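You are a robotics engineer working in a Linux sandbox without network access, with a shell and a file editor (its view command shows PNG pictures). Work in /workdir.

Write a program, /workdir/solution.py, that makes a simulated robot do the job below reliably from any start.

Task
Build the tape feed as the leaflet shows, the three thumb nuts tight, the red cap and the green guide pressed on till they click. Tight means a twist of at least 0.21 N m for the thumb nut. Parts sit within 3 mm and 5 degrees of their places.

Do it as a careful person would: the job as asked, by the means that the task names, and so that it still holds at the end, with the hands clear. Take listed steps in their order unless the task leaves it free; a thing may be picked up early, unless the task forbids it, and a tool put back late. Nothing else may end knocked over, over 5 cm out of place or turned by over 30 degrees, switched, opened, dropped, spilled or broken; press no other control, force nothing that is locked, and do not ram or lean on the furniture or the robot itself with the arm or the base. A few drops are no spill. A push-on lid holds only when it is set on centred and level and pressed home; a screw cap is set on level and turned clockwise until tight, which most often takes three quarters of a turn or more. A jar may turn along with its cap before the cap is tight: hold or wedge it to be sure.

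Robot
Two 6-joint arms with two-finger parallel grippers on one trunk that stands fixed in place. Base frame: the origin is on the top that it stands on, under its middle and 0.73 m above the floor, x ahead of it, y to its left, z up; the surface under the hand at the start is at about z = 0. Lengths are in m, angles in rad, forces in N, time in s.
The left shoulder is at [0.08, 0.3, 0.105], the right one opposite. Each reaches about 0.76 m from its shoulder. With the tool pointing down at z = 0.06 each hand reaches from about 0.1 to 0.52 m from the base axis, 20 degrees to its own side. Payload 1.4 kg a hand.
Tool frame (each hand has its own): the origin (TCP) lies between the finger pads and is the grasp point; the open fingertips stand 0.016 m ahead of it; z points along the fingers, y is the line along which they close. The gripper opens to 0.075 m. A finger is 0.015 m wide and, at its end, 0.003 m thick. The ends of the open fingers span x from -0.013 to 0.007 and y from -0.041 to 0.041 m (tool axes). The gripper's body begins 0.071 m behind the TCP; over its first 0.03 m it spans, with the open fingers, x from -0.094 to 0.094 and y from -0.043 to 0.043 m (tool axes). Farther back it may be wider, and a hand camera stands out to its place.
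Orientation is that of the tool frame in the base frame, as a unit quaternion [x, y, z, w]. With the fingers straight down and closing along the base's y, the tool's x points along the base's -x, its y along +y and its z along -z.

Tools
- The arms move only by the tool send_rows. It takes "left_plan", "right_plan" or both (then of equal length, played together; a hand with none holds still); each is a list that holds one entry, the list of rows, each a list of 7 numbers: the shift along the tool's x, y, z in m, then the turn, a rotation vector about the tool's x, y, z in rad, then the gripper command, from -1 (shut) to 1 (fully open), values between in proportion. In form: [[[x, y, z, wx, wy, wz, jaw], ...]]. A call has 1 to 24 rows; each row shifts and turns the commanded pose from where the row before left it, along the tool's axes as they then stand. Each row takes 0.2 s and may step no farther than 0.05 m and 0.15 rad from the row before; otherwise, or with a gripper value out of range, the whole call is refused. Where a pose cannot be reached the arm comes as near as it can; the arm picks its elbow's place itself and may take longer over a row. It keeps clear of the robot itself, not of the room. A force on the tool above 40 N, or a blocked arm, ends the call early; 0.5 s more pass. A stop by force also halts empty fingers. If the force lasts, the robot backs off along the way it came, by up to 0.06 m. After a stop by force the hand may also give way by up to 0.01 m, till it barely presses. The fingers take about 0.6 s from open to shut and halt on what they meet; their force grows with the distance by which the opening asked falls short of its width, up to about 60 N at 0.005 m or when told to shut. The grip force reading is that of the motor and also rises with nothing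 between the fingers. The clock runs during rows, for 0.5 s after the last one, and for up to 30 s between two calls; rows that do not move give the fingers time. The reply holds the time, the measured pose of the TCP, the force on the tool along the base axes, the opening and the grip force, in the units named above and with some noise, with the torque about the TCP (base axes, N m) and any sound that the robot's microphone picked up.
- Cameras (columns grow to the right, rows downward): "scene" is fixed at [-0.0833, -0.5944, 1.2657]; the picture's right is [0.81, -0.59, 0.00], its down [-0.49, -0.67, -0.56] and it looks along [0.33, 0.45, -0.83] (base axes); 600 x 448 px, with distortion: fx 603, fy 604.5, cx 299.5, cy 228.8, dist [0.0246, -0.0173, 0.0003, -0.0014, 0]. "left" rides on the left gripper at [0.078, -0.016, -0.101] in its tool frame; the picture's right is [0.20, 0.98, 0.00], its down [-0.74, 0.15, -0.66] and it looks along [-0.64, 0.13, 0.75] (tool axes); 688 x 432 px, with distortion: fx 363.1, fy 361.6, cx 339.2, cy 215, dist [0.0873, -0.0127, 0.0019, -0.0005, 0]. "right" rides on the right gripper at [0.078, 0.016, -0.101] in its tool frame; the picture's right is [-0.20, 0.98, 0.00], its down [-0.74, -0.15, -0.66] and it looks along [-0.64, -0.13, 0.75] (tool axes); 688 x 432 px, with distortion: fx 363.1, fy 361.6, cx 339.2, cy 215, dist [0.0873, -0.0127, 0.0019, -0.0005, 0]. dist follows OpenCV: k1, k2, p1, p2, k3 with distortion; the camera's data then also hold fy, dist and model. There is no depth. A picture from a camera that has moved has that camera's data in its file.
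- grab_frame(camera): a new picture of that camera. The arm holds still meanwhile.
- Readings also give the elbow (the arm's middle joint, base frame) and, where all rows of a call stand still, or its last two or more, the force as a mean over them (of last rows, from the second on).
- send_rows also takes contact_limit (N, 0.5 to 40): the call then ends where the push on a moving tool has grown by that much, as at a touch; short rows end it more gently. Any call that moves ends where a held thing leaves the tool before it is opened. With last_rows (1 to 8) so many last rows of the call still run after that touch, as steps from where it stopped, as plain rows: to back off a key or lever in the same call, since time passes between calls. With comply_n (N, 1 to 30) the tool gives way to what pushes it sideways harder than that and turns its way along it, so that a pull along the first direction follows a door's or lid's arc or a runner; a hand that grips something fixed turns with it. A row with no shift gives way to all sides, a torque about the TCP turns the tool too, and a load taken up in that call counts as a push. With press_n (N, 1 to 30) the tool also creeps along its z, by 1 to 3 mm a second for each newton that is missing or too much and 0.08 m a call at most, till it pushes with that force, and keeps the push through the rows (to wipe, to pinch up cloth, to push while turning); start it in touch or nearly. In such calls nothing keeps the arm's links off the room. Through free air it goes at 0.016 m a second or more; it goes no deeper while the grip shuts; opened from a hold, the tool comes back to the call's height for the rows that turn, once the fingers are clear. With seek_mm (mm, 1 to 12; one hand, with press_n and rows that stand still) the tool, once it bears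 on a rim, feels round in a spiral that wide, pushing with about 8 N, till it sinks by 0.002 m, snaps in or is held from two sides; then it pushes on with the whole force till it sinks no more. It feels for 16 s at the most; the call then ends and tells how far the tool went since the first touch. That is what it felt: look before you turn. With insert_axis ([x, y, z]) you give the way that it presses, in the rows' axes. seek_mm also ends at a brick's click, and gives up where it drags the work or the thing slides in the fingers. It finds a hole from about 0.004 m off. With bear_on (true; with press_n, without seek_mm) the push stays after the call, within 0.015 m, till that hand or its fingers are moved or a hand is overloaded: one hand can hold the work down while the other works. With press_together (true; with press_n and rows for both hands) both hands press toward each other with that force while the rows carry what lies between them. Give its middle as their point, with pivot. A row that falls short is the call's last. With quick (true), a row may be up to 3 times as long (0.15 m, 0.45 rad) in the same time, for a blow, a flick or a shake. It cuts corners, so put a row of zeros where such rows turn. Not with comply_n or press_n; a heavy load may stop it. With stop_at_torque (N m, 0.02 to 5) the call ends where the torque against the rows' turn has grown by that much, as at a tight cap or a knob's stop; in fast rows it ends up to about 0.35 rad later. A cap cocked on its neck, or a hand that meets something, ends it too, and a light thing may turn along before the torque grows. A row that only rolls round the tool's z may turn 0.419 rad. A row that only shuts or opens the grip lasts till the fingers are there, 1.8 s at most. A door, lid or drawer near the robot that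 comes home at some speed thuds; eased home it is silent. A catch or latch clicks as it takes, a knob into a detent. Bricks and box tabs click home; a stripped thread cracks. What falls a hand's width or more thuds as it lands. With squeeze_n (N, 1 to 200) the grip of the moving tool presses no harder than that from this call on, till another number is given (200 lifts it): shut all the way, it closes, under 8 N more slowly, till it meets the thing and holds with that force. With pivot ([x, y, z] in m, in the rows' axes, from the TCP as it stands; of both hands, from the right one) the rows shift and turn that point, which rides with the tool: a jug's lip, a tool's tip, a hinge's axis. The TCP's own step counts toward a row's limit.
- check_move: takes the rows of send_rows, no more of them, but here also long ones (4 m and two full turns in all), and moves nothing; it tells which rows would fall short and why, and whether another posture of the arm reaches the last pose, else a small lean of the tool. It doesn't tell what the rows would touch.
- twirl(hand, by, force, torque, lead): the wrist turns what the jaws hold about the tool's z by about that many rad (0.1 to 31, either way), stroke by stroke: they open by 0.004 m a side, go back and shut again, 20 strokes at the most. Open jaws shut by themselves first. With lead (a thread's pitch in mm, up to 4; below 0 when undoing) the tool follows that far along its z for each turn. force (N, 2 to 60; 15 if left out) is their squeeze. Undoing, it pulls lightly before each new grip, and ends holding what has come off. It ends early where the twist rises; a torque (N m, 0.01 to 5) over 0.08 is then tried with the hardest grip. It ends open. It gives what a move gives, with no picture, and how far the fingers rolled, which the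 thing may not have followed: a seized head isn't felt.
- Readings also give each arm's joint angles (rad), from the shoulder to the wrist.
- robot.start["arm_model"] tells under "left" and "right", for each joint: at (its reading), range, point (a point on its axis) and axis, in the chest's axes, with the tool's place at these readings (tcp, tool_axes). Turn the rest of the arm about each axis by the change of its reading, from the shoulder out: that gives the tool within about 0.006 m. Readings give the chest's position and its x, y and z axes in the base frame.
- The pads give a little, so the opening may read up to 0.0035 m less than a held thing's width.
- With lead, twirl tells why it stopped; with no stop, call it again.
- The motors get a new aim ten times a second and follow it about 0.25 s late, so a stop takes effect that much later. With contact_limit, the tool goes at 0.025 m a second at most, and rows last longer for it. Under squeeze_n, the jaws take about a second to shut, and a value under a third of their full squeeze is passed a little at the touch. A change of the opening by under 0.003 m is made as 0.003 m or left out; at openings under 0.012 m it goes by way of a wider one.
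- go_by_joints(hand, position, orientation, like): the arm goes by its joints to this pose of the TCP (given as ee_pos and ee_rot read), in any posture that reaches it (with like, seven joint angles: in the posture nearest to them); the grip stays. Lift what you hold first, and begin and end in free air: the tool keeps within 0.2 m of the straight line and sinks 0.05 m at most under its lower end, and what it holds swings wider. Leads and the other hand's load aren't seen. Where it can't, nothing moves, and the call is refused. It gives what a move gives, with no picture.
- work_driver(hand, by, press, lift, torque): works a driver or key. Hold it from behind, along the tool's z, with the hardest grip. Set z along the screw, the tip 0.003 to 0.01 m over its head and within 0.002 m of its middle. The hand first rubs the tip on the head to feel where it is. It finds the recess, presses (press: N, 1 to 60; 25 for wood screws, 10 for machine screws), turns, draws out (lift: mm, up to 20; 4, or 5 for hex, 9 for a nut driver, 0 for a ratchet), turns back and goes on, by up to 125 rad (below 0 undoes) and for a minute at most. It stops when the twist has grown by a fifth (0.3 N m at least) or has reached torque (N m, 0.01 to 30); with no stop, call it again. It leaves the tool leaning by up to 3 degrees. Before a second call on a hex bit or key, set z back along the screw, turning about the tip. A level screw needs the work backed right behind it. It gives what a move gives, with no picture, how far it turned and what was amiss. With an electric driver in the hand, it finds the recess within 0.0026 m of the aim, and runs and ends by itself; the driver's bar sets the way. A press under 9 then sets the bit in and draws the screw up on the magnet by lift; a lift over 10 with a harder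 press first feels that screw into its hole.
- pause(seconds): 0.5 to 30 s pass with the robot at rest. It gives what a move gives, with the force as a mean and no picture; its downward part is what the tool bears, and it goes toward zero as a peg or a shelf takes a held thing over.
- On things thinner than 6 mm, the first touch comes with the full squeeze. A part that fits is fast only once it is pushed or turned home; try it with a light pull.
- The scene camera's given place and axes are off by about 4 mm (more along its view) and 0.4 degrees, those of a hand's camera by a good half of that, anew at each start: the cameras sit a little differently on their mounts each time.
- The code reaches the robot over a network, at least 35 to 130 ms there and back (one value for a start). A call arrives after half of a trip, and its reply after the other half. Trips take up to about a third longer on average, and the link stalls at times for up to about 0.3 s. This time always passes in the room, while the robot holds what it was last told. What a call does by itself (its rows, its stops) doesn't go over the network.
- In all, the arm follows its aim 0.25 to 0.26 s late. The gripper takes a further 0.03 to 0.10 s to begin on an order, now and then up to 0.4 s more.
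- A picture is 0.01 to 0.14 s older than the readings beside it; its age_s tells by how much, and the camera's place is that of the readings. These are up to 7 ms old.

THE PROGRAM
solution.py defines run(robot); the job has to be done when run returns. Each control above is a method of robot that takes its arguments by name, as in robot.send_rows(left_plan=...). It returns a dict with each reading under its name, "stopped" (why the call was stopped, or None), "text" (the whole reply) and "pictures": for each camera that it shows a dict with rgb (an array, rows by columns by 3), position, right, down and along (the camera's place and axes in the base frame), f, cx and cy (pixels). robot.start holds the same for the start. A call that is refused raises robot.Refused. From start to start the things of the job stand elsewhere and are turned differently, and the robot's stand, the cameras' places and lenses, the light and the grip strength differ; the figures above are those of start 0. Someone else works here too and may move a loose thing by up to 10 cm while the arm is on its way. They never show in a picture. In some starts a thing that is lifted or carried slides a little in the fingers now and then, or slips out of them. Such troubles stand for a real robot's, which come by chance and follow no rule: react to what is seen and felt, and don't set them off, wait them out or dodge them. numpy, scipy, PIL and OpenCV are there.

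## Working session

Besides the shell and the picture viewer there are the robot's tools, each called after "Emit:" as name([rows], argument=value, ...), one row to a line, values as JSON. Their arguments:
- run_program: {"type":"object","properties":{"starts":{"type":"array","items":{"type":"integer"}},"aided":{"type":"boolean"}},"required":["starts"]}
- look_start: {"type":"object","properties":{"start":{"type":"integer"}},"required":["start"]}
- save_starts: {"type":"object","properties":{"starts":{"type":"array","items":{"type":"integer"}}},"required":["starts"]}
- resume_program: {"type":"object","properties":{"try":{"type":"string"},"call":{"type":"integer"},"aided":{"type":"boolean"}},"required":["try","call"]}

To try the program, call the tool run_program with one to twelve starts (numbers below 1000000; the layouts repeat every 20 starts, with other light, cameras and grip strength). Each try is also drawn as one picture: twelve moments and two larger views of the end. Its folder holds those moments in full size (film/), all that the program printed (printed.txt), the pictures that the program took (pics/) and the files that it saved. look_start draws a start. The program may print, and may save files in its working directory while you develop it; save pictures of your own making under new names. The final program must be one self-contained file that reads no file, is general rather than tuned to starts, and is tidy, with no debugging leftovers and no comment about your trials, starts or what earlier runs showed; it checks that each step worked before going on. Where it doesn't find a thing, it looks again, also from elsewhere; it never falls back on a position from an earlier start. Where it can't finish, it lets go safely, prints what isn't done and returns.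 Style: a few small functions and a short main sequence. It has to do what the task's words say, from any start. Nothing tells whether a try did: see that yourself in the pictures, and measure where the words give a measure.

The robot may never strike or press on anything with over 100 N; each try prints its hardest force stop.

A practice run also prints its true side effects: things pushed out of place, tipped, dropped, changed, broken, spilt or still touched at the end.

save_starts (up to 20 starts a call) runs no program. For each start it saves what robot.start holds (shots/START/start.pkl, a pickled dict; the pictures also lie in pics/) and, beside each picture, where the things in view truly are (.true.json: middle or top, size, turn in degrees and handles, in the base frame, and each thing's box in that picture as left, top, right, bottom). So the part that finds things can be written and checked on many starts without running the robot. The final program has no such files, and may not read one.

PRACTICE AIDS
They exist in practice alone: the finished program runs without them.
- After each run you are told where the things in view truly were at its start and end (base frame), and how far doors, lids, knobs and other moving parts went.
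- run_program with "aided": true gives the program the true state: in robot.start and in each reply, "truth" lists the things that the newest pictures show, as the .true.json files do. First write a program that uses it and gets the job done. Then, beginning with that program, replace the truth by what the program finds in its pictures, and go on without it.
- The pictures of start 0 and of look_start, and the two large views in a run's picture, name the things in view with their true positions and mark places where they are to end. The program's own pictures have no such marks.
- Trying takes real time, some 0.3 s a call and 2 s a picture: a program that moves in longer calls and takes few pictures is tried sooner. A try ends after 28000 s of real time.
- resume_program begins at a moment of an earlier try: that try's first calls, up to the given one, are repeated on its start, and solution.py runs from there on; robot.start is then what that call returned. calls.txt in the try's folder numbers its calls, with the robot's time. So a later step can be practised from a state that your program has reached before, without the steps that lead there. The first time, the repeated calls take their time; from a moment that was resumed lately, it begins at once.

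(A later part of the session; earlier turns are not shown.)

```bash
cd /workdir; ls dev dev/src tmp | head -150; wc -l dev/src/*.py; diff -r tmp/src035 dev/src
```

```text
dev:
ba.pkl
ba.py
ba2.py
ba3.json
ba3.py
ba4.py
build.sh
calls.py
dbg.py
e1.py
e2.py
ed.py
fingers.py
fit0.py
grip.py
kin.py
lib.py
mont.py
pv.py
rp.py
smoke.py
src
st.py
sv.py
t1.py
t10.py
t11.py
t12.py
t13.py
t14.py
t15.py
t16.py
t17.py
t18.py
t19.py
t2.py
t20.py
t21.py
t22.py
t23.py
t24.py
t25.py
t26.py
t27.py
t28.py
t29.py
t3.py
t30.py
t31.py
t32.py
t33.py
t34.py
t35.py
t36.py
t4.py
t40.py
t41.py
t42.py
t43.py
t44.py
t45.py
t46.py
t47.py
t48.py
t49.py
t5.py
t50.py
t51.py
t52.py
t53.py
t54.py
t55.py
t56.py
t6.py
t60.py
t61.py
t62.py
t7.py
t8.py
t9.py
trace.py
vis0.py
x1.py
x2.py
x3.py
x4.py

dev/src:
00_head.py
10_geom.py
20_shapes.py
30_vision.py
40_arm.py
50_find.py
55_parts.py
60_bench.py
70_plan.py
80_skills.py
90_main.py

tmp:
a.png
b.png
b1.png
b2.png
b24.png
b25.png
b26.png
b28.png
b39.png
ba3.pkl
colours.pkl
det20.pkl
det30.pkl
f0.pkl
greens.pkl
l68.txt
layouts.pkl
loose20.pkl
loose21.pkl
loose22.pkl
loose23.pkl
loose24.pkl
loose25.pkl
loose26.pkl
loose27.pkl
loose28.pkl
loose29.pkl
loose30.pkl
loose31.pkl
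loose32.pkl
loose33.pkl
loose34.pkl
loose35.pkl
loose36.pkl
loose37.pkl
loose38.pkl
loose39.pkl
loose_old
m0.png
m1.png
m2.png
m3.png
mont.py
o1
o1.txt
o2
o2.txt
r0.png
   13 dev/src/00_head.py
  164 dev/src/10_geom.py
  122 dev/src/20_shapes.py
  126 dev/src/30_vision.py
  289 dev/src/40_arm.py
   45 dev/src/50_find.py
  149 dev/src/55_parts.py
  111 dev/src/60_bench.py
  150 dev/src/70_plan.py
  349 dev/src/80_skills.py
   97 dev/src/90_main.py
 1615 total
diff -r tmp/src035/55_parts.py dev/src/55_parts.py
100,101c100,103
<     match = fit(part.bodies, frame, spread, sight.view, blockers, 5)
<     part = Part(part.kind, frame @ step(match.shift) @ inv(frame) @ part.pose)
---
>     ways = [part.pose @ turn for turn in spins(2 if part.kind is BRIDGE else 1)]    # only holes tell the bridge's ends apart
>     match, way = max(((fit(Part(part.kind, way).bodies, frame, spread, sight.view, blockers, 5), way) for way in ways),
>                      key=lambda pair: pair[0].support)
>     part = Part(part.kind, frame @ step(match.shift) @ inv(frame) @ way)
diff -r tmp/src035/80_skills.py dev/src/80_skills.py
308a309
>     bench.last_seen[seat.kind] = seat.pose[:3, 3]
312c313
<     """Sets down whatever the working hand still holds."""
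---
>     """Sets down whatever the working hand still holds and, as it may have been mistaken, makes it out afresh."""
323c324,325
<             return set_aside(bench, arm, spare, put)
---
>             set_aside(bench, arm, spare, put)
>             return bench.review(peer(bench, bench.loose.pop().place, 20))
```

```bash
cd /workdir; cat dev/src/00_head.py dev/src/10_geom.py dev/src/20_shapes.py
```

```text
"""Builds the tape feed with two arms, guided by the hand cameras."""
import itertools
from contextlib import suppress
from copy import deepcopy
from dataclasses import dataclass, replace

import cv2
import numpy as np
from numpy.linalg import norm
from scipy.optimize import least_squares
from scipy.spatial import ConvexHull
from scipy.spatial.transform import Rotation

# ---------------------------------------------------------------- poses and solids

MM = 0.001
DEG = np.pi / 180
EYE = np.eye(4)


def pose(place=(0, 0, 0), turn=(0, 0, 0)):
    """4 x 4 pose from a place and a rotation vector or matrix."""
    out = np.eye(4)
    turn = np.asarray(turn, float)
    out[:3, :3] = turn if turn.ndim == 2 else cv2.Rodrigues(turn)[0]
    out[:3, 3] = place
    return out


def inv(a):
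    return pose(-a[:3, 3] @ a[:3, :3], a[:3, :3].T)


def step(twist):
    return pose(twist[:3], twist[3:])


def twist(a, b):
    """Shift and turn, in the axes of a, that lead from a to b."""
    d = inv(a) @ b
    return np.r_[d[:3, 3], Rotation.from_matrix(d[:3, :3]).as_rotvec()]


def unit(vectors):
    return vectors / (norm(vectors, axis=-1, keepdims=True) + 1e-12)


def carry(a, points):
    return points @ a[:3, :3].T + a[:3, 3]


def raised(a, height):
    return pose((0, 0, height)) @ a


def pointing(place, yaw, tilt):
    """Tool pose with the fingers down, swung by tilt towards the heading yaw."""
    return pose(place, (0, 0, yaw)) @ pose(turn=(0, np.pi - tilt, 0))


def lean(a):
    """Angle between the z axis of a pose and the vertical."""
    return np.arccos(np.clip(a[2, 2], -1, 1))


class Solid:
    """Convex body given by its corners in mm, with sample points along its edges."""

    def __init__(self, corners, holes=(), rounded=False, bore=0):
        self.corners, self.bore, self.hue = np.array(corners, float) * MM, bore * MM, (np.nan, np.nan)
        hull = ConvexHull(self.corners)
        self.planes = np.unique(hull.equations.round(7), axis=0)
        self.middle = (self.corners.min(0) + self.corners.max(0)) / 2
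        self.radius = norm(self.corners - self.middle, axis=1).max()
        rows = []
        for i, others in enumerate(hull.neighbors):
            for k, j in enumerate(others):
                one, two = hull.equations[[i, j], :3]
                if i < j and one @ two < 0.9999:
                    a, b = self.corners[np.delete(hull.simplices[i], k)]
                    n = int(np.ceil(norm(b - a) / max(2 * MM, self.radius / 50)))
                    crease = one @ two < 0.5 and not rounded
                    rows += [np.r_[a + (b - a) * (m + 0.5) / n, (b - a) / n, one, two, crease] for m in range(n)]
        for x, y, z, radius, side in holes:
            rim = np.array(circle(radius, z, (x, y))) * MM
            rows += [np.r_[(a + b) / 2, b - a, 0, 0, side, 0, 0, side, 1]
                     for a, b in zip(rim, np.roll(rim, 1, 0))]
        self.edges = np.array(rows)

    def outline(self, eye):
        """Rows (point, piece of edge) of the contours and creases that face the eye."""
        ray = eye - self.edges[:, :3]
        one = (ray * self.edges[:, 6:9]).sum(1) > 0
        two = (ray * self.edges[:, 9:12]).sum(1) > 0
        return self.edges[(one != two) | (one & (self.edges[:, 12] > 0)), :6]

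    def distance(self, points):
        return (points @ self.planes[:, :3].T + self.planes[:, 3]).max(1)

    def skin(self, spacing):
        """Points all over the surface."""
        low, high = self.corners.min(0), self.corners.max(0)
        grid = np.array(list(itertools.product(*(np.arange(a, b + spacing, spacing) for a, b in zip(low, high)))))
        sides = grid @ self.planes[:, :3].T + self.planes[:, 3]
        grid = (grid - sides.max(1)[:, None] * self.planes[sides.argmax(1), :3])[np.abs(sides.max(1)) < spacing / 2]
        points = np.vstack([self.corners, self.edges[:, :3], grid[self.distance(grid) < 1e-6]])
        return points[np.unique(np.rint(points / spacing * 1.5), axis=0, return_index=True)[1]]

    def hides(self, points, eye, margin):
        """Which points lie behind the solid, grown by margin, as seen from the eye."""
        a = points @ self.planes[:, :3].T + self.planes[:, 3] - margin
        b = self.planes[:, :3] @ eye + self.planes[:, 3] - margin
        cut = a / np.where(a == b, 1e-12, a - b)
        enters = np.where(a > 0, np.where(b > 0, np.inf, cut), 0).max(1)
        return enters < np.where((a <= 0) & (b > 0), cut, 1).min(1)


def circle(radius, z, at=(0, 0), sides=40):
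    angles = np.arange(sides) * 2 * np.pi / sides
    radius /= np.cos(np.pi / sides)
    return [(at[0] + radius * np.cos(a), at[1] + radius * np.sin(a), z) for a in angles]


def disc(radius, foot, top, bore=0, chamfer=0, at=(0, 0), faces=(1, -1)):
    rims = circle(radius, foot, at) + circle(radius - chamfer, top, at)
    if chamfer:
        rims += circle(radius, top - chamfer, at)
    return Solid(rims, [(*at, top if s > 0 else foot, bore, s) for s in faces if bore], bore=bore)


def box(xs, ys, zs, holes=()):
    return Solid(list(itertools.product(xs, ys, zs)), holes)


def joined(*solids):
    """Solids of one colour, without the edges along which they meet."""
    for solid, other in itertools.permutations(solids, 2):
        solid.edges = solid.edges[other.distance(solid.edges[:, :3]) > 0.1 * MM]
    return list(solids)


def placed(solids, where=EYE):
    return [(solid, where) for solid in solids]


class Terrain:
    """Height map, in cells of 1 mm, of some bodies and of another terrain under them."""
    HALF = np.array([500, 750])

    def __init__(self, bodies, under=None):
        self.maps = {0: under.maps[0].copy() if under else np.zeros(2 * self.HALF, np.float32)}
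        for solid, where in bodies:
            corners = self.cells(carry(where, solid.corners))
            window = tuple(slice(a, b + 1) for a, b in zip(corners.min(0), corners.max(0)))
            points = (np.moveaxis(np.mgrid[window], 0, -1) - self.HALF) * MM
            planes = solid.planes @ inv(where)
            up = planes[:, 2] > -1e-6
            levels = -(points @ planes[:, :2].T + planes[:, 3]) / np.where(up, np.maximum(planes[:, 2], 1e-6), planes[:, 2])
            top, foot = levels[..., up].min(2), levels[..., ~up].max(2)
            solid_there = (top > foot) & (norm(carry(inv(where), np.dstack([points, top]))[..., :2], axis=2) >= solid.bore)
            self.maps[0][window] = np.maximum(self.maps[0][window], top * solid_there)

    def cells(self, points):
        return np.clip(np.rint(points[..., :2] / MM).astype(int) + self.HALF, 0, 2 * self.HALF - 1)

    def height(self, points, margin=0):
        """The greatest height within margin mm of each point."""
        if margin not in self.maps:
            self.maps[margin] = cv2.dilate(self.maps[0], cv2.getStructuringElement(cv2.MORPH_ELLIPSE, (2 * margin + 1,) * 2))
        cells = self.cells(points)
        return self.maps[margin][cells[..., 0], cells[..., 1]]

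    def headroom(self, points, margin=0):
        """How far the points may sink before they touch."""
        return (points[:, 2] - self.height(points, margin)).min()



# ---------------------------------------------------------------- the work and the hand, in mm

# Colours as log(red / green), log(blue / green) and log brightness against the wood.
PAINTS = {"wood": (0.13, -0.25, 0), "table": (-0.23, -0.15, -0.42), "plate": (-0.07, 0.07, -0.47),
          "light": (0, 0, 0.3), "black": (0, 0.03, -1.0), "blue": (-0.45, 0.47, -0.5), "brass": (0.23, -0.95, -0.4),
          "brown": (0.47, -0.35, -0.75), "rust": (0.8, -0.36, -0.8), "red": (0.98, -0.02, -0.5), "green": (-0.46, -0.34, -0.4)}
SHADED = {"wood": (0.19, -0.33, -0.7), "table": (-0.26, -0.18, -0.9), "green": (-0.46, -0.48, -0.95), "light": (0, -0.06, -0.2)}

# All poses are given in the frame of the base plate, which lies on the table under the plate's middle.
DECK = 21
TABLE = box((-230, 330), (-590, 590), (-20, 0))
BOARD = box((-84.5, 190), (-470, 470), (0, 9.2))
PLATE = box((-64.8, 64.8), (-171.5, 171.5), (9.2, DECK))
BOARD.hue, PLATE.hue = PAINTS["wood"][:2], PAINTS["plate"][:2]
SOCKET = box((-10.3, 10.3), (-162.3, -141.7), (DECK, 32.6))
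PINS = {"spindle": (0, 108, 80.3), "far pillar": (0, 22, 77), "near pillar": (0, -118, 77),
        "far pin": (11, -13, 69.9), "middle pin": (-11, -48, 75.8), "near pin": (11, -83, 69.9)}
FIXTURE = [BOARD, PLATE, SOCKET, *(disc(3.97, DECK, z, chamfer=1.3, at=(x, y)) for x, y, z in PINS.values())]
STAND = [box((50, 186), (-410, -220), (9.2, 15)), *(box((52, 118), (y - 4, y + 4), (15, 25)) for y in (-260, -370)),
         *(disc(3.5, 15, 33, at=(160, y)) for y in (-255, -315))]
LEAFLET = Solid([(x, y, z) for x, z in ((199, 0), (348, 272), (400, 0)) for y in (-211, 211)])
# In the robot's own frame: the camera's pole and the feet of the arms.
FEET = [disc(55, 0, 500), *(solid for y in (-300, 300) for solid in
                            (box((10, 110), (y - 115, y + 115), (0, 10)), disc(40, 0, 350, at=(60, y))))]

# Cross sections of a finger in the tool's frame: z, back and front x, inner and outer y.
SECTIONS = [(16, -1.9, 6.1, 0, 2.5), (14, -7.1, 6.1, 0, 3.2), (-11.3, -29.4, 6.1, 0.8, 7.6),
            (-53.2, -67.7, 6.1, 3.9, 25.1), (-58, -100, 8, 3, 29), (-75, -100, 8, 3, 29)]
FINGERS = {side: joined(*(Solid([(x, side * y, z) for z, *rest in pair for x in rest[:2] for y in rest[2:]], rounded=True)
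                          for pair in zip(SECTIONS, SECTIONS[1:]))) for side in (1, -1)}
PALM = [box((-94, 10), (-50, 50), (-101, -71)), disc(34, -210, -101, at=(-44, 0)),
        Solid([(x, y, z) for x, z in ((-10, -101), (-10, -150), (87, -92), (101, -108), (75, -140)) for y in (-35, 35)])]
WRIST = box((-140, -44), (-32, 32), (-200, -132))       # the motor there does not roll with the hand
PAD = pose((0, 0, 0.01))


def fingers(width, tool=EYE, sections=5):
    return [(solid, tool @ pose((0, side * width / 2, 0))) for side in (1, -1) for solid in FINGERS[side][:sections]]


def spins(count, tilt=0.0, span=2 * np.pi):
    return [pose(turn=(0, 0, yaw)) @ pose(turn=(tilt, 0, 0)) for yaw in np.arange(count) * span / count]


@dataclass(eq=False)
class Kind:
    """A sort of part. Its solids stand on z = 0; a part's pose is that of its middle."""
    name: str
    solids: list
    paints: tuple       # its colours, the main one first
    rests: list         # the attitudes in which it can be set down on level ground, the handiest first
    alike: list         # turns that leave it the same
    width: object       # between the fingers, in mm; along x and along y where these differ
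    pinch: tuple        # x and z of the point between the pads, in mm
    sides: tuple = (1,)     # quarter turns of the hand about the part; at 1 and -1 the pads close along x
    count: int = 1
    squeeze: float = 55     # N
    falls: list = ()        # other attitudes in which it may land

    def __post_init__(self):
        self.height = max(solid.corners[:, 2].max() for solid in self.solids)
        self.foot = pose((0, 0, -self.height / 2))
        for solid in self.solids[:2] if len(self.paints) > 1 else self.solids:
            solid.hue = PAINTS[self.paints[0]][:2]
        self.skin = carry(self.foot, np.vstack([solid.skin(max(3 * MM, solid.radius / 12)) for solid in self.solids]))
        self.radius = norm(self.skin, axis=1).max()
        self.alike, self.attitudes = np.array(self.alike), [*self.rests, *self.falls]
        pinch = np.array([self.pinch[0], 0, self.pinch[1]]) * MM
        self.grasps = {(side, n): self.foot @ pointing(pinch, side * np.pi / 2, n * 7.5 * DEG) @ inv(PAD)
                       for side in self.sides for n in range(-20, 21)}

    def span(self, grasp):
        """The part's width between the fingers of a tool that has this pose in the part's frame."""
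        return np.resize(self.width, 2)[np.abs(grasp[:2, 1]).argmax()] * MM


UPRIGHT, UPENDED, LYING = [EYE], spins(1, np.pi), spins(12, np.pi / 2)
ROUND = spins(24)
ROD = dict(rests=UPRIGHT + LYING[:6], alike=ROUND + spins(24, np.pi))
ROLLER_SOLIDS = [disc(14.95, 24, 26, 4.45, faces=[1]), disc(14.95, 0, 2, 4.45, faces=[-1]), disc(12.45, 2, 24)]
ROLLER_SOLIDS[2].edges = joined(*map(deepcopy, ROLLER_SOLIDS))[2].edges

SPACER = Kind("spacer", [disc(8.88, 0, 10, 4.45)], ("brass",), **ROD, width=18, pinch=(0, 8), count=3)
RING = Kind("brake ring", [disc(19, 0, 10, 4.45)], ("brown",), **ROD, width=38, pinch=(0, 8), squeeze=30)
PLATTER = Kind("platter", joined(disc(7.8, 3, 19, 4.45, faces=[1]), disc(58, 0, 3)), ("light",), UPRIGHT, ROUND, 16, (0, 12))
REEL = Kind("reel", [disc(50, 0, 19, 28)], ("light",), UPRIGHT, ROD["alike"], 24, (38, 13), (1, -1), squeeze=30)
COVER = Kind("cover", joined(disc(12.9, 15, 29, 4.2, faces=[1]), disc(52, 12.5, 15), disc(24, 0, 12.5)), ("blue",),
             UPRIGHT, ROUND, 26, (0, 23.5))
ROLLER = Kind("guide roller", ROLLER_SOLIDS, ("light", "rust"), **ROD, width=30, pinch=(0, 23), count=2)
RUBBER = replace(ROLLER, name="rubber roller", count=1)
SLEEVE = Kind("sleeve", [disc(7.9, 0, 38, 4.45)], ("black",), **ROD, width=16, pinch=(0, 30), count=2)
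BRIDGE = Kind("bridge", [box((-22, 22), (-84, 84), (0, 8), [(x, y + 48, 8, 4.5, 1) for x, y, _ in list(PINS.values())[1:]])],
              ("light",), spins(24), UPRIGHT, 44, (0, 7.5), (1, -1))
NUT = Kind("thumb nut", joined(disc(14.45, 5, 14, 4.2, faces=[1]), disc(9, 0, 5, 4.2, faces=[-1])), ("brass",),
           UPRIGHT + LYING, ROUND, 29, (0, 11), count=3, falls=UPENDED)
CAP = Kind("red cap", [disc(7.8, 0, 16, 4, chamfer=3, faces=[-1])], ("red", "rust"),
           UPRIGHT + LYING, ROUND, 16, (0, 9), falls=UPENDED + spins(12, 135 * DEG))
GUIDE = Kind("green guide", joined(box((-13, 13), (-9, 9), (10, 20)), box((-5, 5), (-5, 5), (0, 10)),
                                   *(box(xs, (-8.5, 8.5), (20, 36)) for xs in ((2.2, 7.8), (-7.8, -2.2)))), ("green",),
             spins(18, np.pi / 2) + spins(9, np.pi, np.pi), spins(2), (26, 18), (0, 17), (1, 0),
             falls=[turn @ spins(4)[1] for tilt in (90, 108) for turn in spins(18, tilt * DEG)])
KINDS = [PLATTER, BRIDGE, REEL, ROLLER, COVER, RING, NUT, SPACER, CAP, GUIDE, SLEEVE]
FAST = (NUT, CAP, GUIDE)        # these are screwed or pressed on


@dataclass(eq=False)
class Part:
    kind: Kind
    pose: np.ndarray
    score: float = 0
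    mounted: bool = False       # on its pin or in its socket, but not yet home

    @property
    def bodies(self):
        return placed(self.kind.solids, self.pose @ self.kind.foot)

    @property
    def place(self):
        return self.pose[:3, 3]
```

```bash
cd /workdir; cat dev/src/30_vision.py dev/src/40_arm.py
```

```text
# ---------------------------------------------------------------- pictures


class View:
    """A picture, the pose of its camera, and the solids of the hand that took it."""

    def __init__(self, picture, gain=1):
        axes = np.array([picture[k] for k in ("right", "down", "along")]).T
        self.camera = pose(picture["position"], Rotation.from_matrix(axes).as_matrix())
        self.focal = np.array([picture["f"], picture.get("fy", picture["f"])])
        self.centre = np.array([picture["cx"], picture["cy"]])
        self.dist = np.array(picture.get("dist", np.zeros(5)), float)
        self.rgb = cv2.GaussianBlur(np.float32(picture["rgb"] * gain), (0, 0), 0.6)
        self.size = np.array(self.rgb.shape[1::-1]) * (1, 0.8)       # below that the palm hides all
        self.hand = []

    def project(self, points):
        x, y, z = np.moveaxis(carry(inv(self.camera), points), -1, 0)
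        x, y = x / np.maximum(z, 1e-3), y / np.maximum(z, 1e-3)
        k1, k2, p1, p2, k3 = self.dist
        r = np.minimum(x * x + y * y, 3)
        bulge = 1 + r * (k1 + r * (k2 + r * k3))
        bent = [x * bulge + 2 * p1 * x * y + p2 * (r + 2 * x * x),
                y * bulge + 2 * p2 * x * y + p1 * (r + 2 * y * y)]
        return np.stack(bent, -1) * self.focal + self.centre

    def cast(self, pixels, height):
        """The points at that height which the pixels show."""
        flat = (np.reshape(pixels, (-1, 1, 2)) - self.centre) / self.focal
        flat = cv2.undistortPoints(flat, np.eye(3), self.dist)[:, 0]
        rays = np.c_[flat, np.ones(len(flat))] @ self.camera[:3, :3].T
        return self.camera[:3, 3] + rays * (height - self.camera[2, 3]) / np.minimum(rays[:, 2:], -1e-3)

    def sample(self, pixels):
        return cv2.remap(self.rgb, np.float32(pixels), None, cv2.INTER_LINEAR, borderMode=cv2.BORDER_REPLICATE)

    def grid(self, stride):
        """Evenly spread pixels that the hand does not cover."""
        pixels = np.mgrid[4:self.size[0]:stride, 4:self.size[1]:stride].reshape(2, -1).T
        return pixels[self.sees(self.cast(pixels, 0))]

    def sees(self, points, bodies=()):
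        """Which points are in the picture and hidden neither by the hand nor by the bodies."""
        eye = self.camera[:3, 3]
        pixels = self.project(points)
        seen = ((pixels > 3) & (pixels < self.size - 4)).all(1) & ((points - eye) @ self.camera[:3, 2] > 0.02)
        rays = (points - eye) / norm(points - eye, axis=1)[:, None]
        for margin, group in ((0.7 * MM, self.hand), (-0.2 * MM, bodies)):
            for solid, where in group:
                near = seen & (norm(np.cross(carry(where, solid.middle) - eye, rays), axis=1) < solid.radius + MM)
                if near.any():
                    back = inv(where)
                    seen[near] = ~solid.hides(carry(back, points[near]), carry(back, eye), margin)
        return seen

    def outline(self, bodies, blockers=()):
        """Points on the visible edges of the bodies, the piece of edge that each stands for, and its hue."""
        rows = []
        for solid, where in bodies:
            edges = solid.outline(carry(inv(where), self.camera[:3, 3]))
            rows.append(np.c_[carry(where, edges[:, :3]), edges[:, 3:] @ where[:3, :3].T,
                              np.tile(solid.hue, (len(edges), 1))])
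        rows = np.vstack(rows)
        rows = rows[self.sees(rows[:, :3], [*bodies, *blockers])]
        return rows[:, :3], rows[:, 3:6], rows[:, 6:]

    def edges(self, points, pieces, hues, reach):
        """For each point: the edge's normal, its length, and the offset and contrast of the picture's edge."""
        pixels = self.project(points)
        along = self.project(points + pieces / 2) - self.project(points - pieces / 2)
        length = norm(along, axis=1) + 1e-9
        along /= length[:, None]
        normal = along[:, ::-1] * (1, -1)
        offsets = np.arange(-reach - 1.5, reach + 1.6, 0.5)
        line = pixels[:, None] + offsets[:, None] * normal[:, None]
        colour = sum(self.sample(line + s * along[:, None]) for s in (-1, 0, 1)) / 765
        logs = np.log(colour + 0.012)
        leeway = np.maximum(0.2, 0.06 + 0.5 * norm(hues, axis=1))[:, None]
        strange = norm(logs[..., ::2] - logs[..., 1:2] - hues[:, None], axis=2) / leeway
        belongs = np.nan_to_num(np.exp(-np.minimum(strange[:, 6:], strange[:, :-6]) ** 4), nan=1)
        colour = 2 * colour - colour.mean(2, keepdims=True)
        slope = norm(colour[:, 4:] - colour[:, :-4], axis=2)
        before, at, after, offsets = slope[:, :-2], slope[:, 1:-1], slope[:, 2:], offsets[3:-3]
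        peaks = belongs * at * (at > before) * (at >= after) * np.exp(-0.5 * (offsets / reach) ** 2)
        best = np.arange(len(points)), peaks.argmax(1)
        shift = (before - after)[best] / np.minimum((before + after - 2 * at)[best], -1e-9) / 4
        contrast = peaks[best] / (colour.mean((1, 2)) + 0.1)
        bleed = 0.35 * np.tanh((logs[:, 6:] - logs[:, :-6]).mean(2)[best] / 2)       # light spills into the dark side
        return normal, np.minimum(length, 4), offsets[best[1]] + np.clip(shift, -0.3, 0.3) + bleed, contrast


@dataclass
class Match:
    shift: np.ndarray       # twist in the frame of the fit
    spread: np.ndarray      # its covariance
    support: float          # share of the visible outline that lies on an edge
    length: float           # length of the visible outline in pixels


def fit(bodies, frame, spread, view, blockers=(), reach=6, shift=np.zeros(6)):
    """Shifts the bodies, by a twist in frame with that prior covariance, onto the edges in the view."""
    prior = np.linalg.inv(spread)
    for reach in (*np.geomspace(reach, 2, 3 + (reach > 10)).round(), 2):
        moved = frame @ step(shift)
        points, pieces, hues = view.outline([(solid, moved @ inv(frame) @ where) for solid, where in bodies], blockers)
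        if not len(points):
            return Match(np.zeros(6), spread, 0, 0)
        normal, length, offset, contrast = view.edges(points, pieces, hues, reach)
        local, pixels = carry(inv(moved), points), view.project(points)
        slopes = np.array([((view.project(carry(moved @ step(d), local)) - pixels) * normal).sum(1) / 1e-5
                           for d in np.eye(6) * 1e-5]).T
        trust = length * np.clip(contrast / 0.3 - 0.15, 0, 1) / 6
        trust *= min(1, 60 / (trust.sum() + 1e-9))
        change = np.zeros(6)
        for scale in np.geomspace(reach, 0.3 * reach, 5):
            weight = trust / (1 + ((offset - slopes @ change) / scale) ** 2) ** 2
            normal = slopes.T @ (slopes * weight[:, None]) + prior
            change = np.linalg.solve(normal, slopes.T @ (weight * offset) - prior @ shift)
        shift = twist(frame, moved @ step(change))
    hits = (np.abs(offset - slopes @ change) < 1) * np.clip(contrast / 0.12 - 0.4, 0, 1)
    return Match(shift, np.linalg.inv(normal), hits @ length / length.sum(), length.sum())


def spread_of(mm, degrees):
    return np.diag(np.r_[np.broadcast_to(mm, 3) * MM, np.broadcast_to(degrees, 3) * DEG] ** 2)


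# ---------------------------------------------------------------- the arms

OPEN = 0.075
LAG = np.array([3.5, 8, 7, 4.5, 4.5, 4]) * 1e-3     # by which friction keeps a moving joint behind its aim
SHAKE = LAG * (2, -2, 2, -2, 2, 2)                  # stirs every joint, but the tool only a little
# What the readings miss (joint zeros, sag, play, the stand, the tool, and a local rest): means and standard deviations.
EXPECTED = np.r_[[0] * 6, 0, -7, -6, -21, -33, 0, [0] * 10, -13, [0] * 13] * 1e-3
UNKNOWN = np.r_[25, 15, 15, 50, 30, 45, [7] * 6, [1.5] * 6, 10, 10, 4, 8, 8, 20,
                [0.7] * 3, [3] * 3, [0.5] * 3, [2] * 3] * 1e-3
FLIP = np.diag([-1.0, 1, -1])


class Setback(Exception):
    """A step did not work; it is planned anew from what is seen."""


class Chain:
    """Kinematics of an arm: a swing, three joints in one plane, the wrist's yaw and its roll."""

    def __init__(self, model, chest):
        at, self.limits, points, axes = (np.delete(model[k], 2, 0) for k in ("at", "range", "point", "axis"))
        wrist = points[5] + axes[5] * ((points[4] - points[5]) @ axes[5])
        flat = [complex(p[2], norm((p - points[0])[:2])) for p in (*points[1:4], wrist)]
        self.foot = points[0] * (1, 1, 0) + chest
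        self.shoulder = flat[0]
        self.links = np.diff(flat) * np.exp(-1j * np.cumsum(at[1:4]))
        self.limits += (0.025, -0.025)
        self.limits[2, 0] = 0.3 - np.angle(self.links[1] / self.links[0])
        self.wrist = np.array(model["tool_axes"]) @ (wrist - model["tcp"])

    def forward(self, q):
        flat = self.shoulder + self.links @ np.exp(1j * np.cumsum(q[1:4]))
        swing = pose(self.foot, (0, 0, -q[0])) @ pose((flat.imag, 0, flat.real), (0, q[1:4].sum() - np.pi, 0))
        hand = pose(turn=(q[4] - np.pi / 2, 0, 0)) @ pose(turn=(0, 0, q[5])) @ pose(-FLIP @ self.wrist, FLIP)
        return swing @ hand

    def joints(self, tool):
        """Joint angles for one pose or many; out of reach, those of the stretched arm."""
        x, y, z = (tool[..., :3, :3] @ self.wrist + tool[..., :3, 3] - self.foot).T
        swing = -np.arctan2(y, x)
        rows = (tool[..., :3, :3] @ FLIP).T
        level = (rows[:, 0] + 1j * rows[:, 1]) * np.exp(1j * swing)
        pitch = np.arctan2(level[2].real, rows[2, 2]) + np.pi
        upper, fore, last = self.links
        span = z + 1j * np.hypot(x, y) - self.shoulder - last * np.exp(1j * pitch)
        bend = (abs(span) ** 2 - abs(upper) ** 2 - abs(fore) ** 2) / (2 * abs(upper * fore))
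        elbow = np.arccos(np.clip(bend, -1, 1)) - np.angle(fore / upper)
        lift = np.angle(span / (upper + fore * np.exp(1j * elbow)))
        return np.array([swing, lift, elbow, pitch - lift - elbow, np.arccos(np.clip(level[2].imag, -1, 1)),
                         np.arctan2(level[0].imag, level[1].imag)]).T

    def levers(self, q):
        """The torque of the hand's weight about each joint, as a share of the largest."""
        heights = [carry(self.forward(q + d), np.array([-0.02, 0, -0.13]))[2] for d in np.eye(7, 6) * 1e-4]
        return (heights[:6] - heights[6]) / 1e-4 / 0.3


def find_mount(view, told, width):
    """The camera's pose on the hand, from where its view shows the fingers."""
    def fitted(shift):
        view.camera = told @ pose(np.array(shift) * MM)
        match = fit(fingers(width, sections=3), view.camera, spread_of(5, 0.3), view, reach=12)
        return match.support, view.camera @ inv(step(match.shift))

    return max(map(fitted, itertools.product((-4, 0, 4), (-4, 0, 4), (-6, 0, 6))), key=lambda pair: pair[0])[1]


class Arm:
    """An arm with its camera. A Kalman filter learns from every picture where the tool truly is."""

    def __init__(self, robot, side):
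        self.robot, self.side = robot, side
        self.chain = Chain(robot.start["arm_model"][side], robot.start["chest position"])
        self.forget()
        self.jaw, self.bias, self.rows, self.heard = OPEN, np.zeros(6), [], ""
        self.kind = self.hold = self.span = None        # of the held part: its pose in the tool's frame, and its width
        self.mishaps = []                   # postures in which a step went wrong
        self.note(robot.start)
        self.command = self.seen_at = self.q
        view = View(robot.start["pictures"][side])
        self.mount = view.camera = find_mount(view, inv(self.chain.forward(self.q)) @ view.camera, self.width)
        grey = np.array([carry(where, solid.middle) for solid, where in fingers(self.width, sections=3)[2::3]])
        grey = view.project(grey)[:, None] + np.mgrid[-15:16:3, -15:16:3].reshape(2, -1).T
        self.gain = 45 / np.median(view.sample(grey), axis=(0, 1))

    def forget(self):
        """Drops what was learnt about the arm's errors and about its place beside the fixture."""
        self.base, self.error, self.doubt = EYE, EXPECTED, np.diag(UNKNOWN ** 2)

    def note(self, reply):
        turn = Rotation.from_quat(reply[f"{self.side}_ee_rot"]).as_matrix()
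        self.q = self.chain.joints(pose(reply[f"{self.side}_ee_pos"], turn))
        self.width, self.twist = reply[f"{self.side}_width"], reply[f"{self.side}_torque"][2]
        self.reply, self.heard = reply, self.heard + (reply.get("heard") or "")
        return reply

    @property
    def clicked(self):
        """Whether a part has been heard to go home since the last grip, and not to come off again."""
        return max(self.heard.rfind("snap"), self.heard.rfind("click")) > self.heard.rfind("pop")

    def posture(self):
        """The joint readings, and to which side the motors take up their play."""
        return self.q, np.clip((self.command - self.q) / 0.005, -1, 1)

    def actual(self, q, play, error):
        q = q + error[:6] + error[6:12] * self.chain.levers(q) + error[12:18] * play
        return self.base @ step(error[18:24]) @ self.chain.forward(q) @ step(error[24:30] + error[30:])

    @property
    def tool(self):
        return self.actual(*self.posture(), self.error)

    def held(self, tool):
        return [Part(self.kind, tool @ self.hold)] if self.kind else []

    @property
    def limits(self):
        """The lowest and the highest joint readings; the stops lie at true angles."""
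        low, high = self.chain.limits.T
        return np.maximum(low, low - self.error[:6]), np.minimum(high, high - self.error[:6])

    def slack(self, q):
        low, high = self.limits
        return np.minimum(q - low, high - q).min(-1)

    def rough_joints(self, tools):
        error = self.error
        tools = inv(self.base @ step(error[18:24])) @ tools @ inv(step(error[24:30] + error[30:]))
        return self.chain.joints(tools) - error[:6]

    def joints(self, tool):
        """The joint readings at which the tool truly has that pose, or comes near it."""
        q, (low, high) = self.rough_joints(tool), self.limits
        q -= self.error[6:12] * self.chain.levers(q)
        q[1:4] += max(low[2] - q[2], 0) * np.array([-0.5, 1, -0.5])     # out of reach, the hand draws in but stays as high
        return np.clip(q, low, high)

    def snap(self):
        view = View(self.robot.grab_frame(camera=self.side)["pictures"][self.side], self.gain)
        view.arm, view.posture, view.width = self, self.posture(), self.width
        return self.aim(view)

    def aim(self, view):
        view.tool = self.actual(*view.posture, self.error)
        view.camera, view.hand = view.tool @ self.mount, fingers(view.width, view.tool)
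        return view

    def learn(self, view, measure):
        """Corrects the tool's pose in the view; measure turns its covariance into a Match of the world."""
        fade = np.ones(len(UNKNOWN))
        fade[30:] = np.exp(-norm(view.posture[0] - self.seen_at) / 0.4)
        self.error, self.seen_at = self.error * fade, view.posture[0]
        self.doubt = self.doubt * np.outer(fade, fade) + np.diag((1 - fade ** 2) * UNKNOWN ** 2)
        tool = self.aim(view).tool
        slopes = np.array([twist(tool, self.actual(*view.posture, self.error + d))
                           for d in np.eye(len(UNKNOWN)) * 1e-5]).T / 1e-5
        spread = slopes @ self.doubt @ slopes.T
        match = measure(spread)
        gain = self.doubt @ slopes.T @ np.linalg.inv(spread)
        self.error = self.error + gain @ twist(step(match.shift), EYE)
        self.doubt = self.doubt - gain @ (spread - match.spread) @ gain.T
        self.aim(view)
        return match

    def align(self, view, landmarks, blockers=()):
        """Learns from the landmarks in a view. If they fit badly, it doubts what it knew and searches more widely."""
        def measure(spread, starts=np.zeros((1, 6))):
            reach = np.clip(1000 * np.sqrt(spread.diagonal() @ (16, 16, 16, 0.3, 0.3, 0.3)), 5, 20)
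            return max((fit(landmarks, view.tool, spread, view, blockers, reach, np.linalg.cholesky(spread) @ start)
                        for start in starts), key=lambda match: match.support)

        known = self.error, self.doubt
        match = self.learn(view, measure)
        if match.support < 0.5 and match.length > 300:
            learnt = (self.error, self.doubt) if match.support > 0.4 else known
            self.error, self.doubt = known[0], known[1] + np.diag((0.3 * UNKNOWN) ** 2)
            wider = self.learn(view, lambda spread: measure(spread, np.r_[np.eye(7, 6), -np.eye(6)]))
            if wider.support > max(match.support + 0.1, 0.5):
                return wider
            self.error, self.doubt = learnt
            self.aim(view)
        return match

    def lead(self, aims, pace=1.0):
        """Lines up the rows that take the command through the joint aims."""
        for aim in aims:
            for n in itertools.count(1):
                way = [self.chain.forward(q) for q in np.linspace(self.command, aim, n + 1)]
                steps = np.array([twist(a, b) for a, b in zip(way, way[1:])])
                if (norm(steps.reshape(-1, 2, 3), axis=2) < np.array([0.04, 0.14]) * pace).all():
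                    break
            self.rows += [[*row, 2 * self.jaw / OPEN - 1] for row in steps.round(9).tolist()]
            self.command = aim

    def send(self, **options):
        rows, self.rows = self.rows, []
        for i in range(0, len(rows), 24):
            reply = self.note(self.robot.send_rows(**{f"{self.side}_plan": [rows[i:i + 24]]}, **options))
            if reply["stopped"] or any("out of reach" in key for key in reply):
                self.reset()
                if reply["stopped"]:
                    raise Setback(reply["stopped"])
                break
        return reply

    def play(self, aims, pace=1.0, **options):
        self.lead([*aims, aims[-1], aims[-1]], pace)
        return self.send(**options)

    def reset(self):
        """Makes the command known again: it drifts while the arm waits, and some calls move it."""
        tool, self.rows = self.chain.forward(self.q), []
        with suppress(self.robot.Refused):
            self.note(self.robot.go_by_joints(hand=self.side, position=tool[:3, 3].tolist(),
                                              orientation=Rotation.from_matrix(tool[:3, :3]).as_quat().tolist(),
                                              like=self.reply[f"{self.side}_joint angles"]))
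            self.command, self.bias = self.chain.joints(tool), np.zeros(6)

    def follow(self, tools, pace=1.0, **options):
        """Moves the tool through poses that lie close together, leading each joint by its lag."""
        aims = np.array([self.joints(tool) for tool in tools]) + self.bias
        moves = np.diff(aims, axis=0)
        ahead = np.clip(5 * moves / (np.abs(moves).max(1, keepdims=True) + 1e-9), -1, 1)
        led = aims[1:] + ahead * (LAG - self.error[12:18])
        self.lead([*led, led[-1], led[-1], aims[-1]], pace)
        return self.send(**options)

    def slide(self, start, goal, pace=0.5):
        way = twist(start, goal)
        n = int(max(norm(way[:3]) / 0.012, norm(way[3:]) / 0.1)) + 1
        self.follow([start @ step(way * i / n) for i in range(n + 1)], pace)

    def rise(self, height):
        self.slide(self.tool, raised(self.tool, height))

    def settle(self, goal, within, tries):
        """Shakes the joints free of their friction until the tool rests at the goal."""
        aim = self.joints(goal)
        for _ in range(tries):
            if norm((goal - self.tool)[:3, 3] * (1, 1, 0.35)) < within:
                break
            self.play([aim + self.bias + SHAKE * s for s in (1, -0.85, 0.7, -0.55, 0.4, -0.2, 0)])
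            self.bias = self.bias + 0.5 * np.clip(aim - self.q, -1.5 * LAG, 1.5 * LAG)

    def set_jaw(self, width):
        """Lines up the rows in which the fingers open or shut."""
        self.jaw = min(width, OPEN)
        self.lead([self.command] * 2)

    def grip(self, goal, squeeze):
        """Shuts the fingers; where the hand has come to rest too high or too low, it makes up for that and grips anew."""
        opening = self.jaw
        for last in (False, False, True):
            self.set_jaw(0)
            self.send(squeeze_n=squeeze)
            miss = (goal - self.tool)[2, 3]
            if last or abs(miss) < 3 * MM:
                break
            self.set_jaw(opening)
            self.lead([self.chain.joints(raised(self.chain.forward(self.command), np.clip(miss, -5 * MM, 5 * MM)))] * 3)

    @property
    def gripping(self):
        return abs(self.width - self.span + MM) < 3.5 * MM

    def release(self, more):
        """Lines up the rows in which the hand stops pushing and then opens by that much."""
        self.kind = None
        self.lead([self.q] * 2)
        self.set_jaw(max(self.width, self.span) + more)

    def press(self, force):
        self.lead([self.command] * 12)
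        self.send(press_n=force, insert_axis=(-self.tool[2, :3]).tolist())
        self.reset()

    def overview(self, swing):
        """Joint angles at which the camera looks down from high up, the arm swung outward by some degrees."""
        s = 1 if self.side == "left" else -1
        return np.array([-s * swing * DEG, 0.12, 1.62, 1.3, np.pi / 2 - 0.5 * s, 1.42 * s])

    def sweep(self, offset):
        """Takes pictures that cover this arm's half of the table, then parks."""
        for swing in np.arange(92 if self.side == "left" else 50, -35, -21):
            self.play([self.overview(swing + offset)])
            yield self.snap()
        self.play([self.overview(70)])
```

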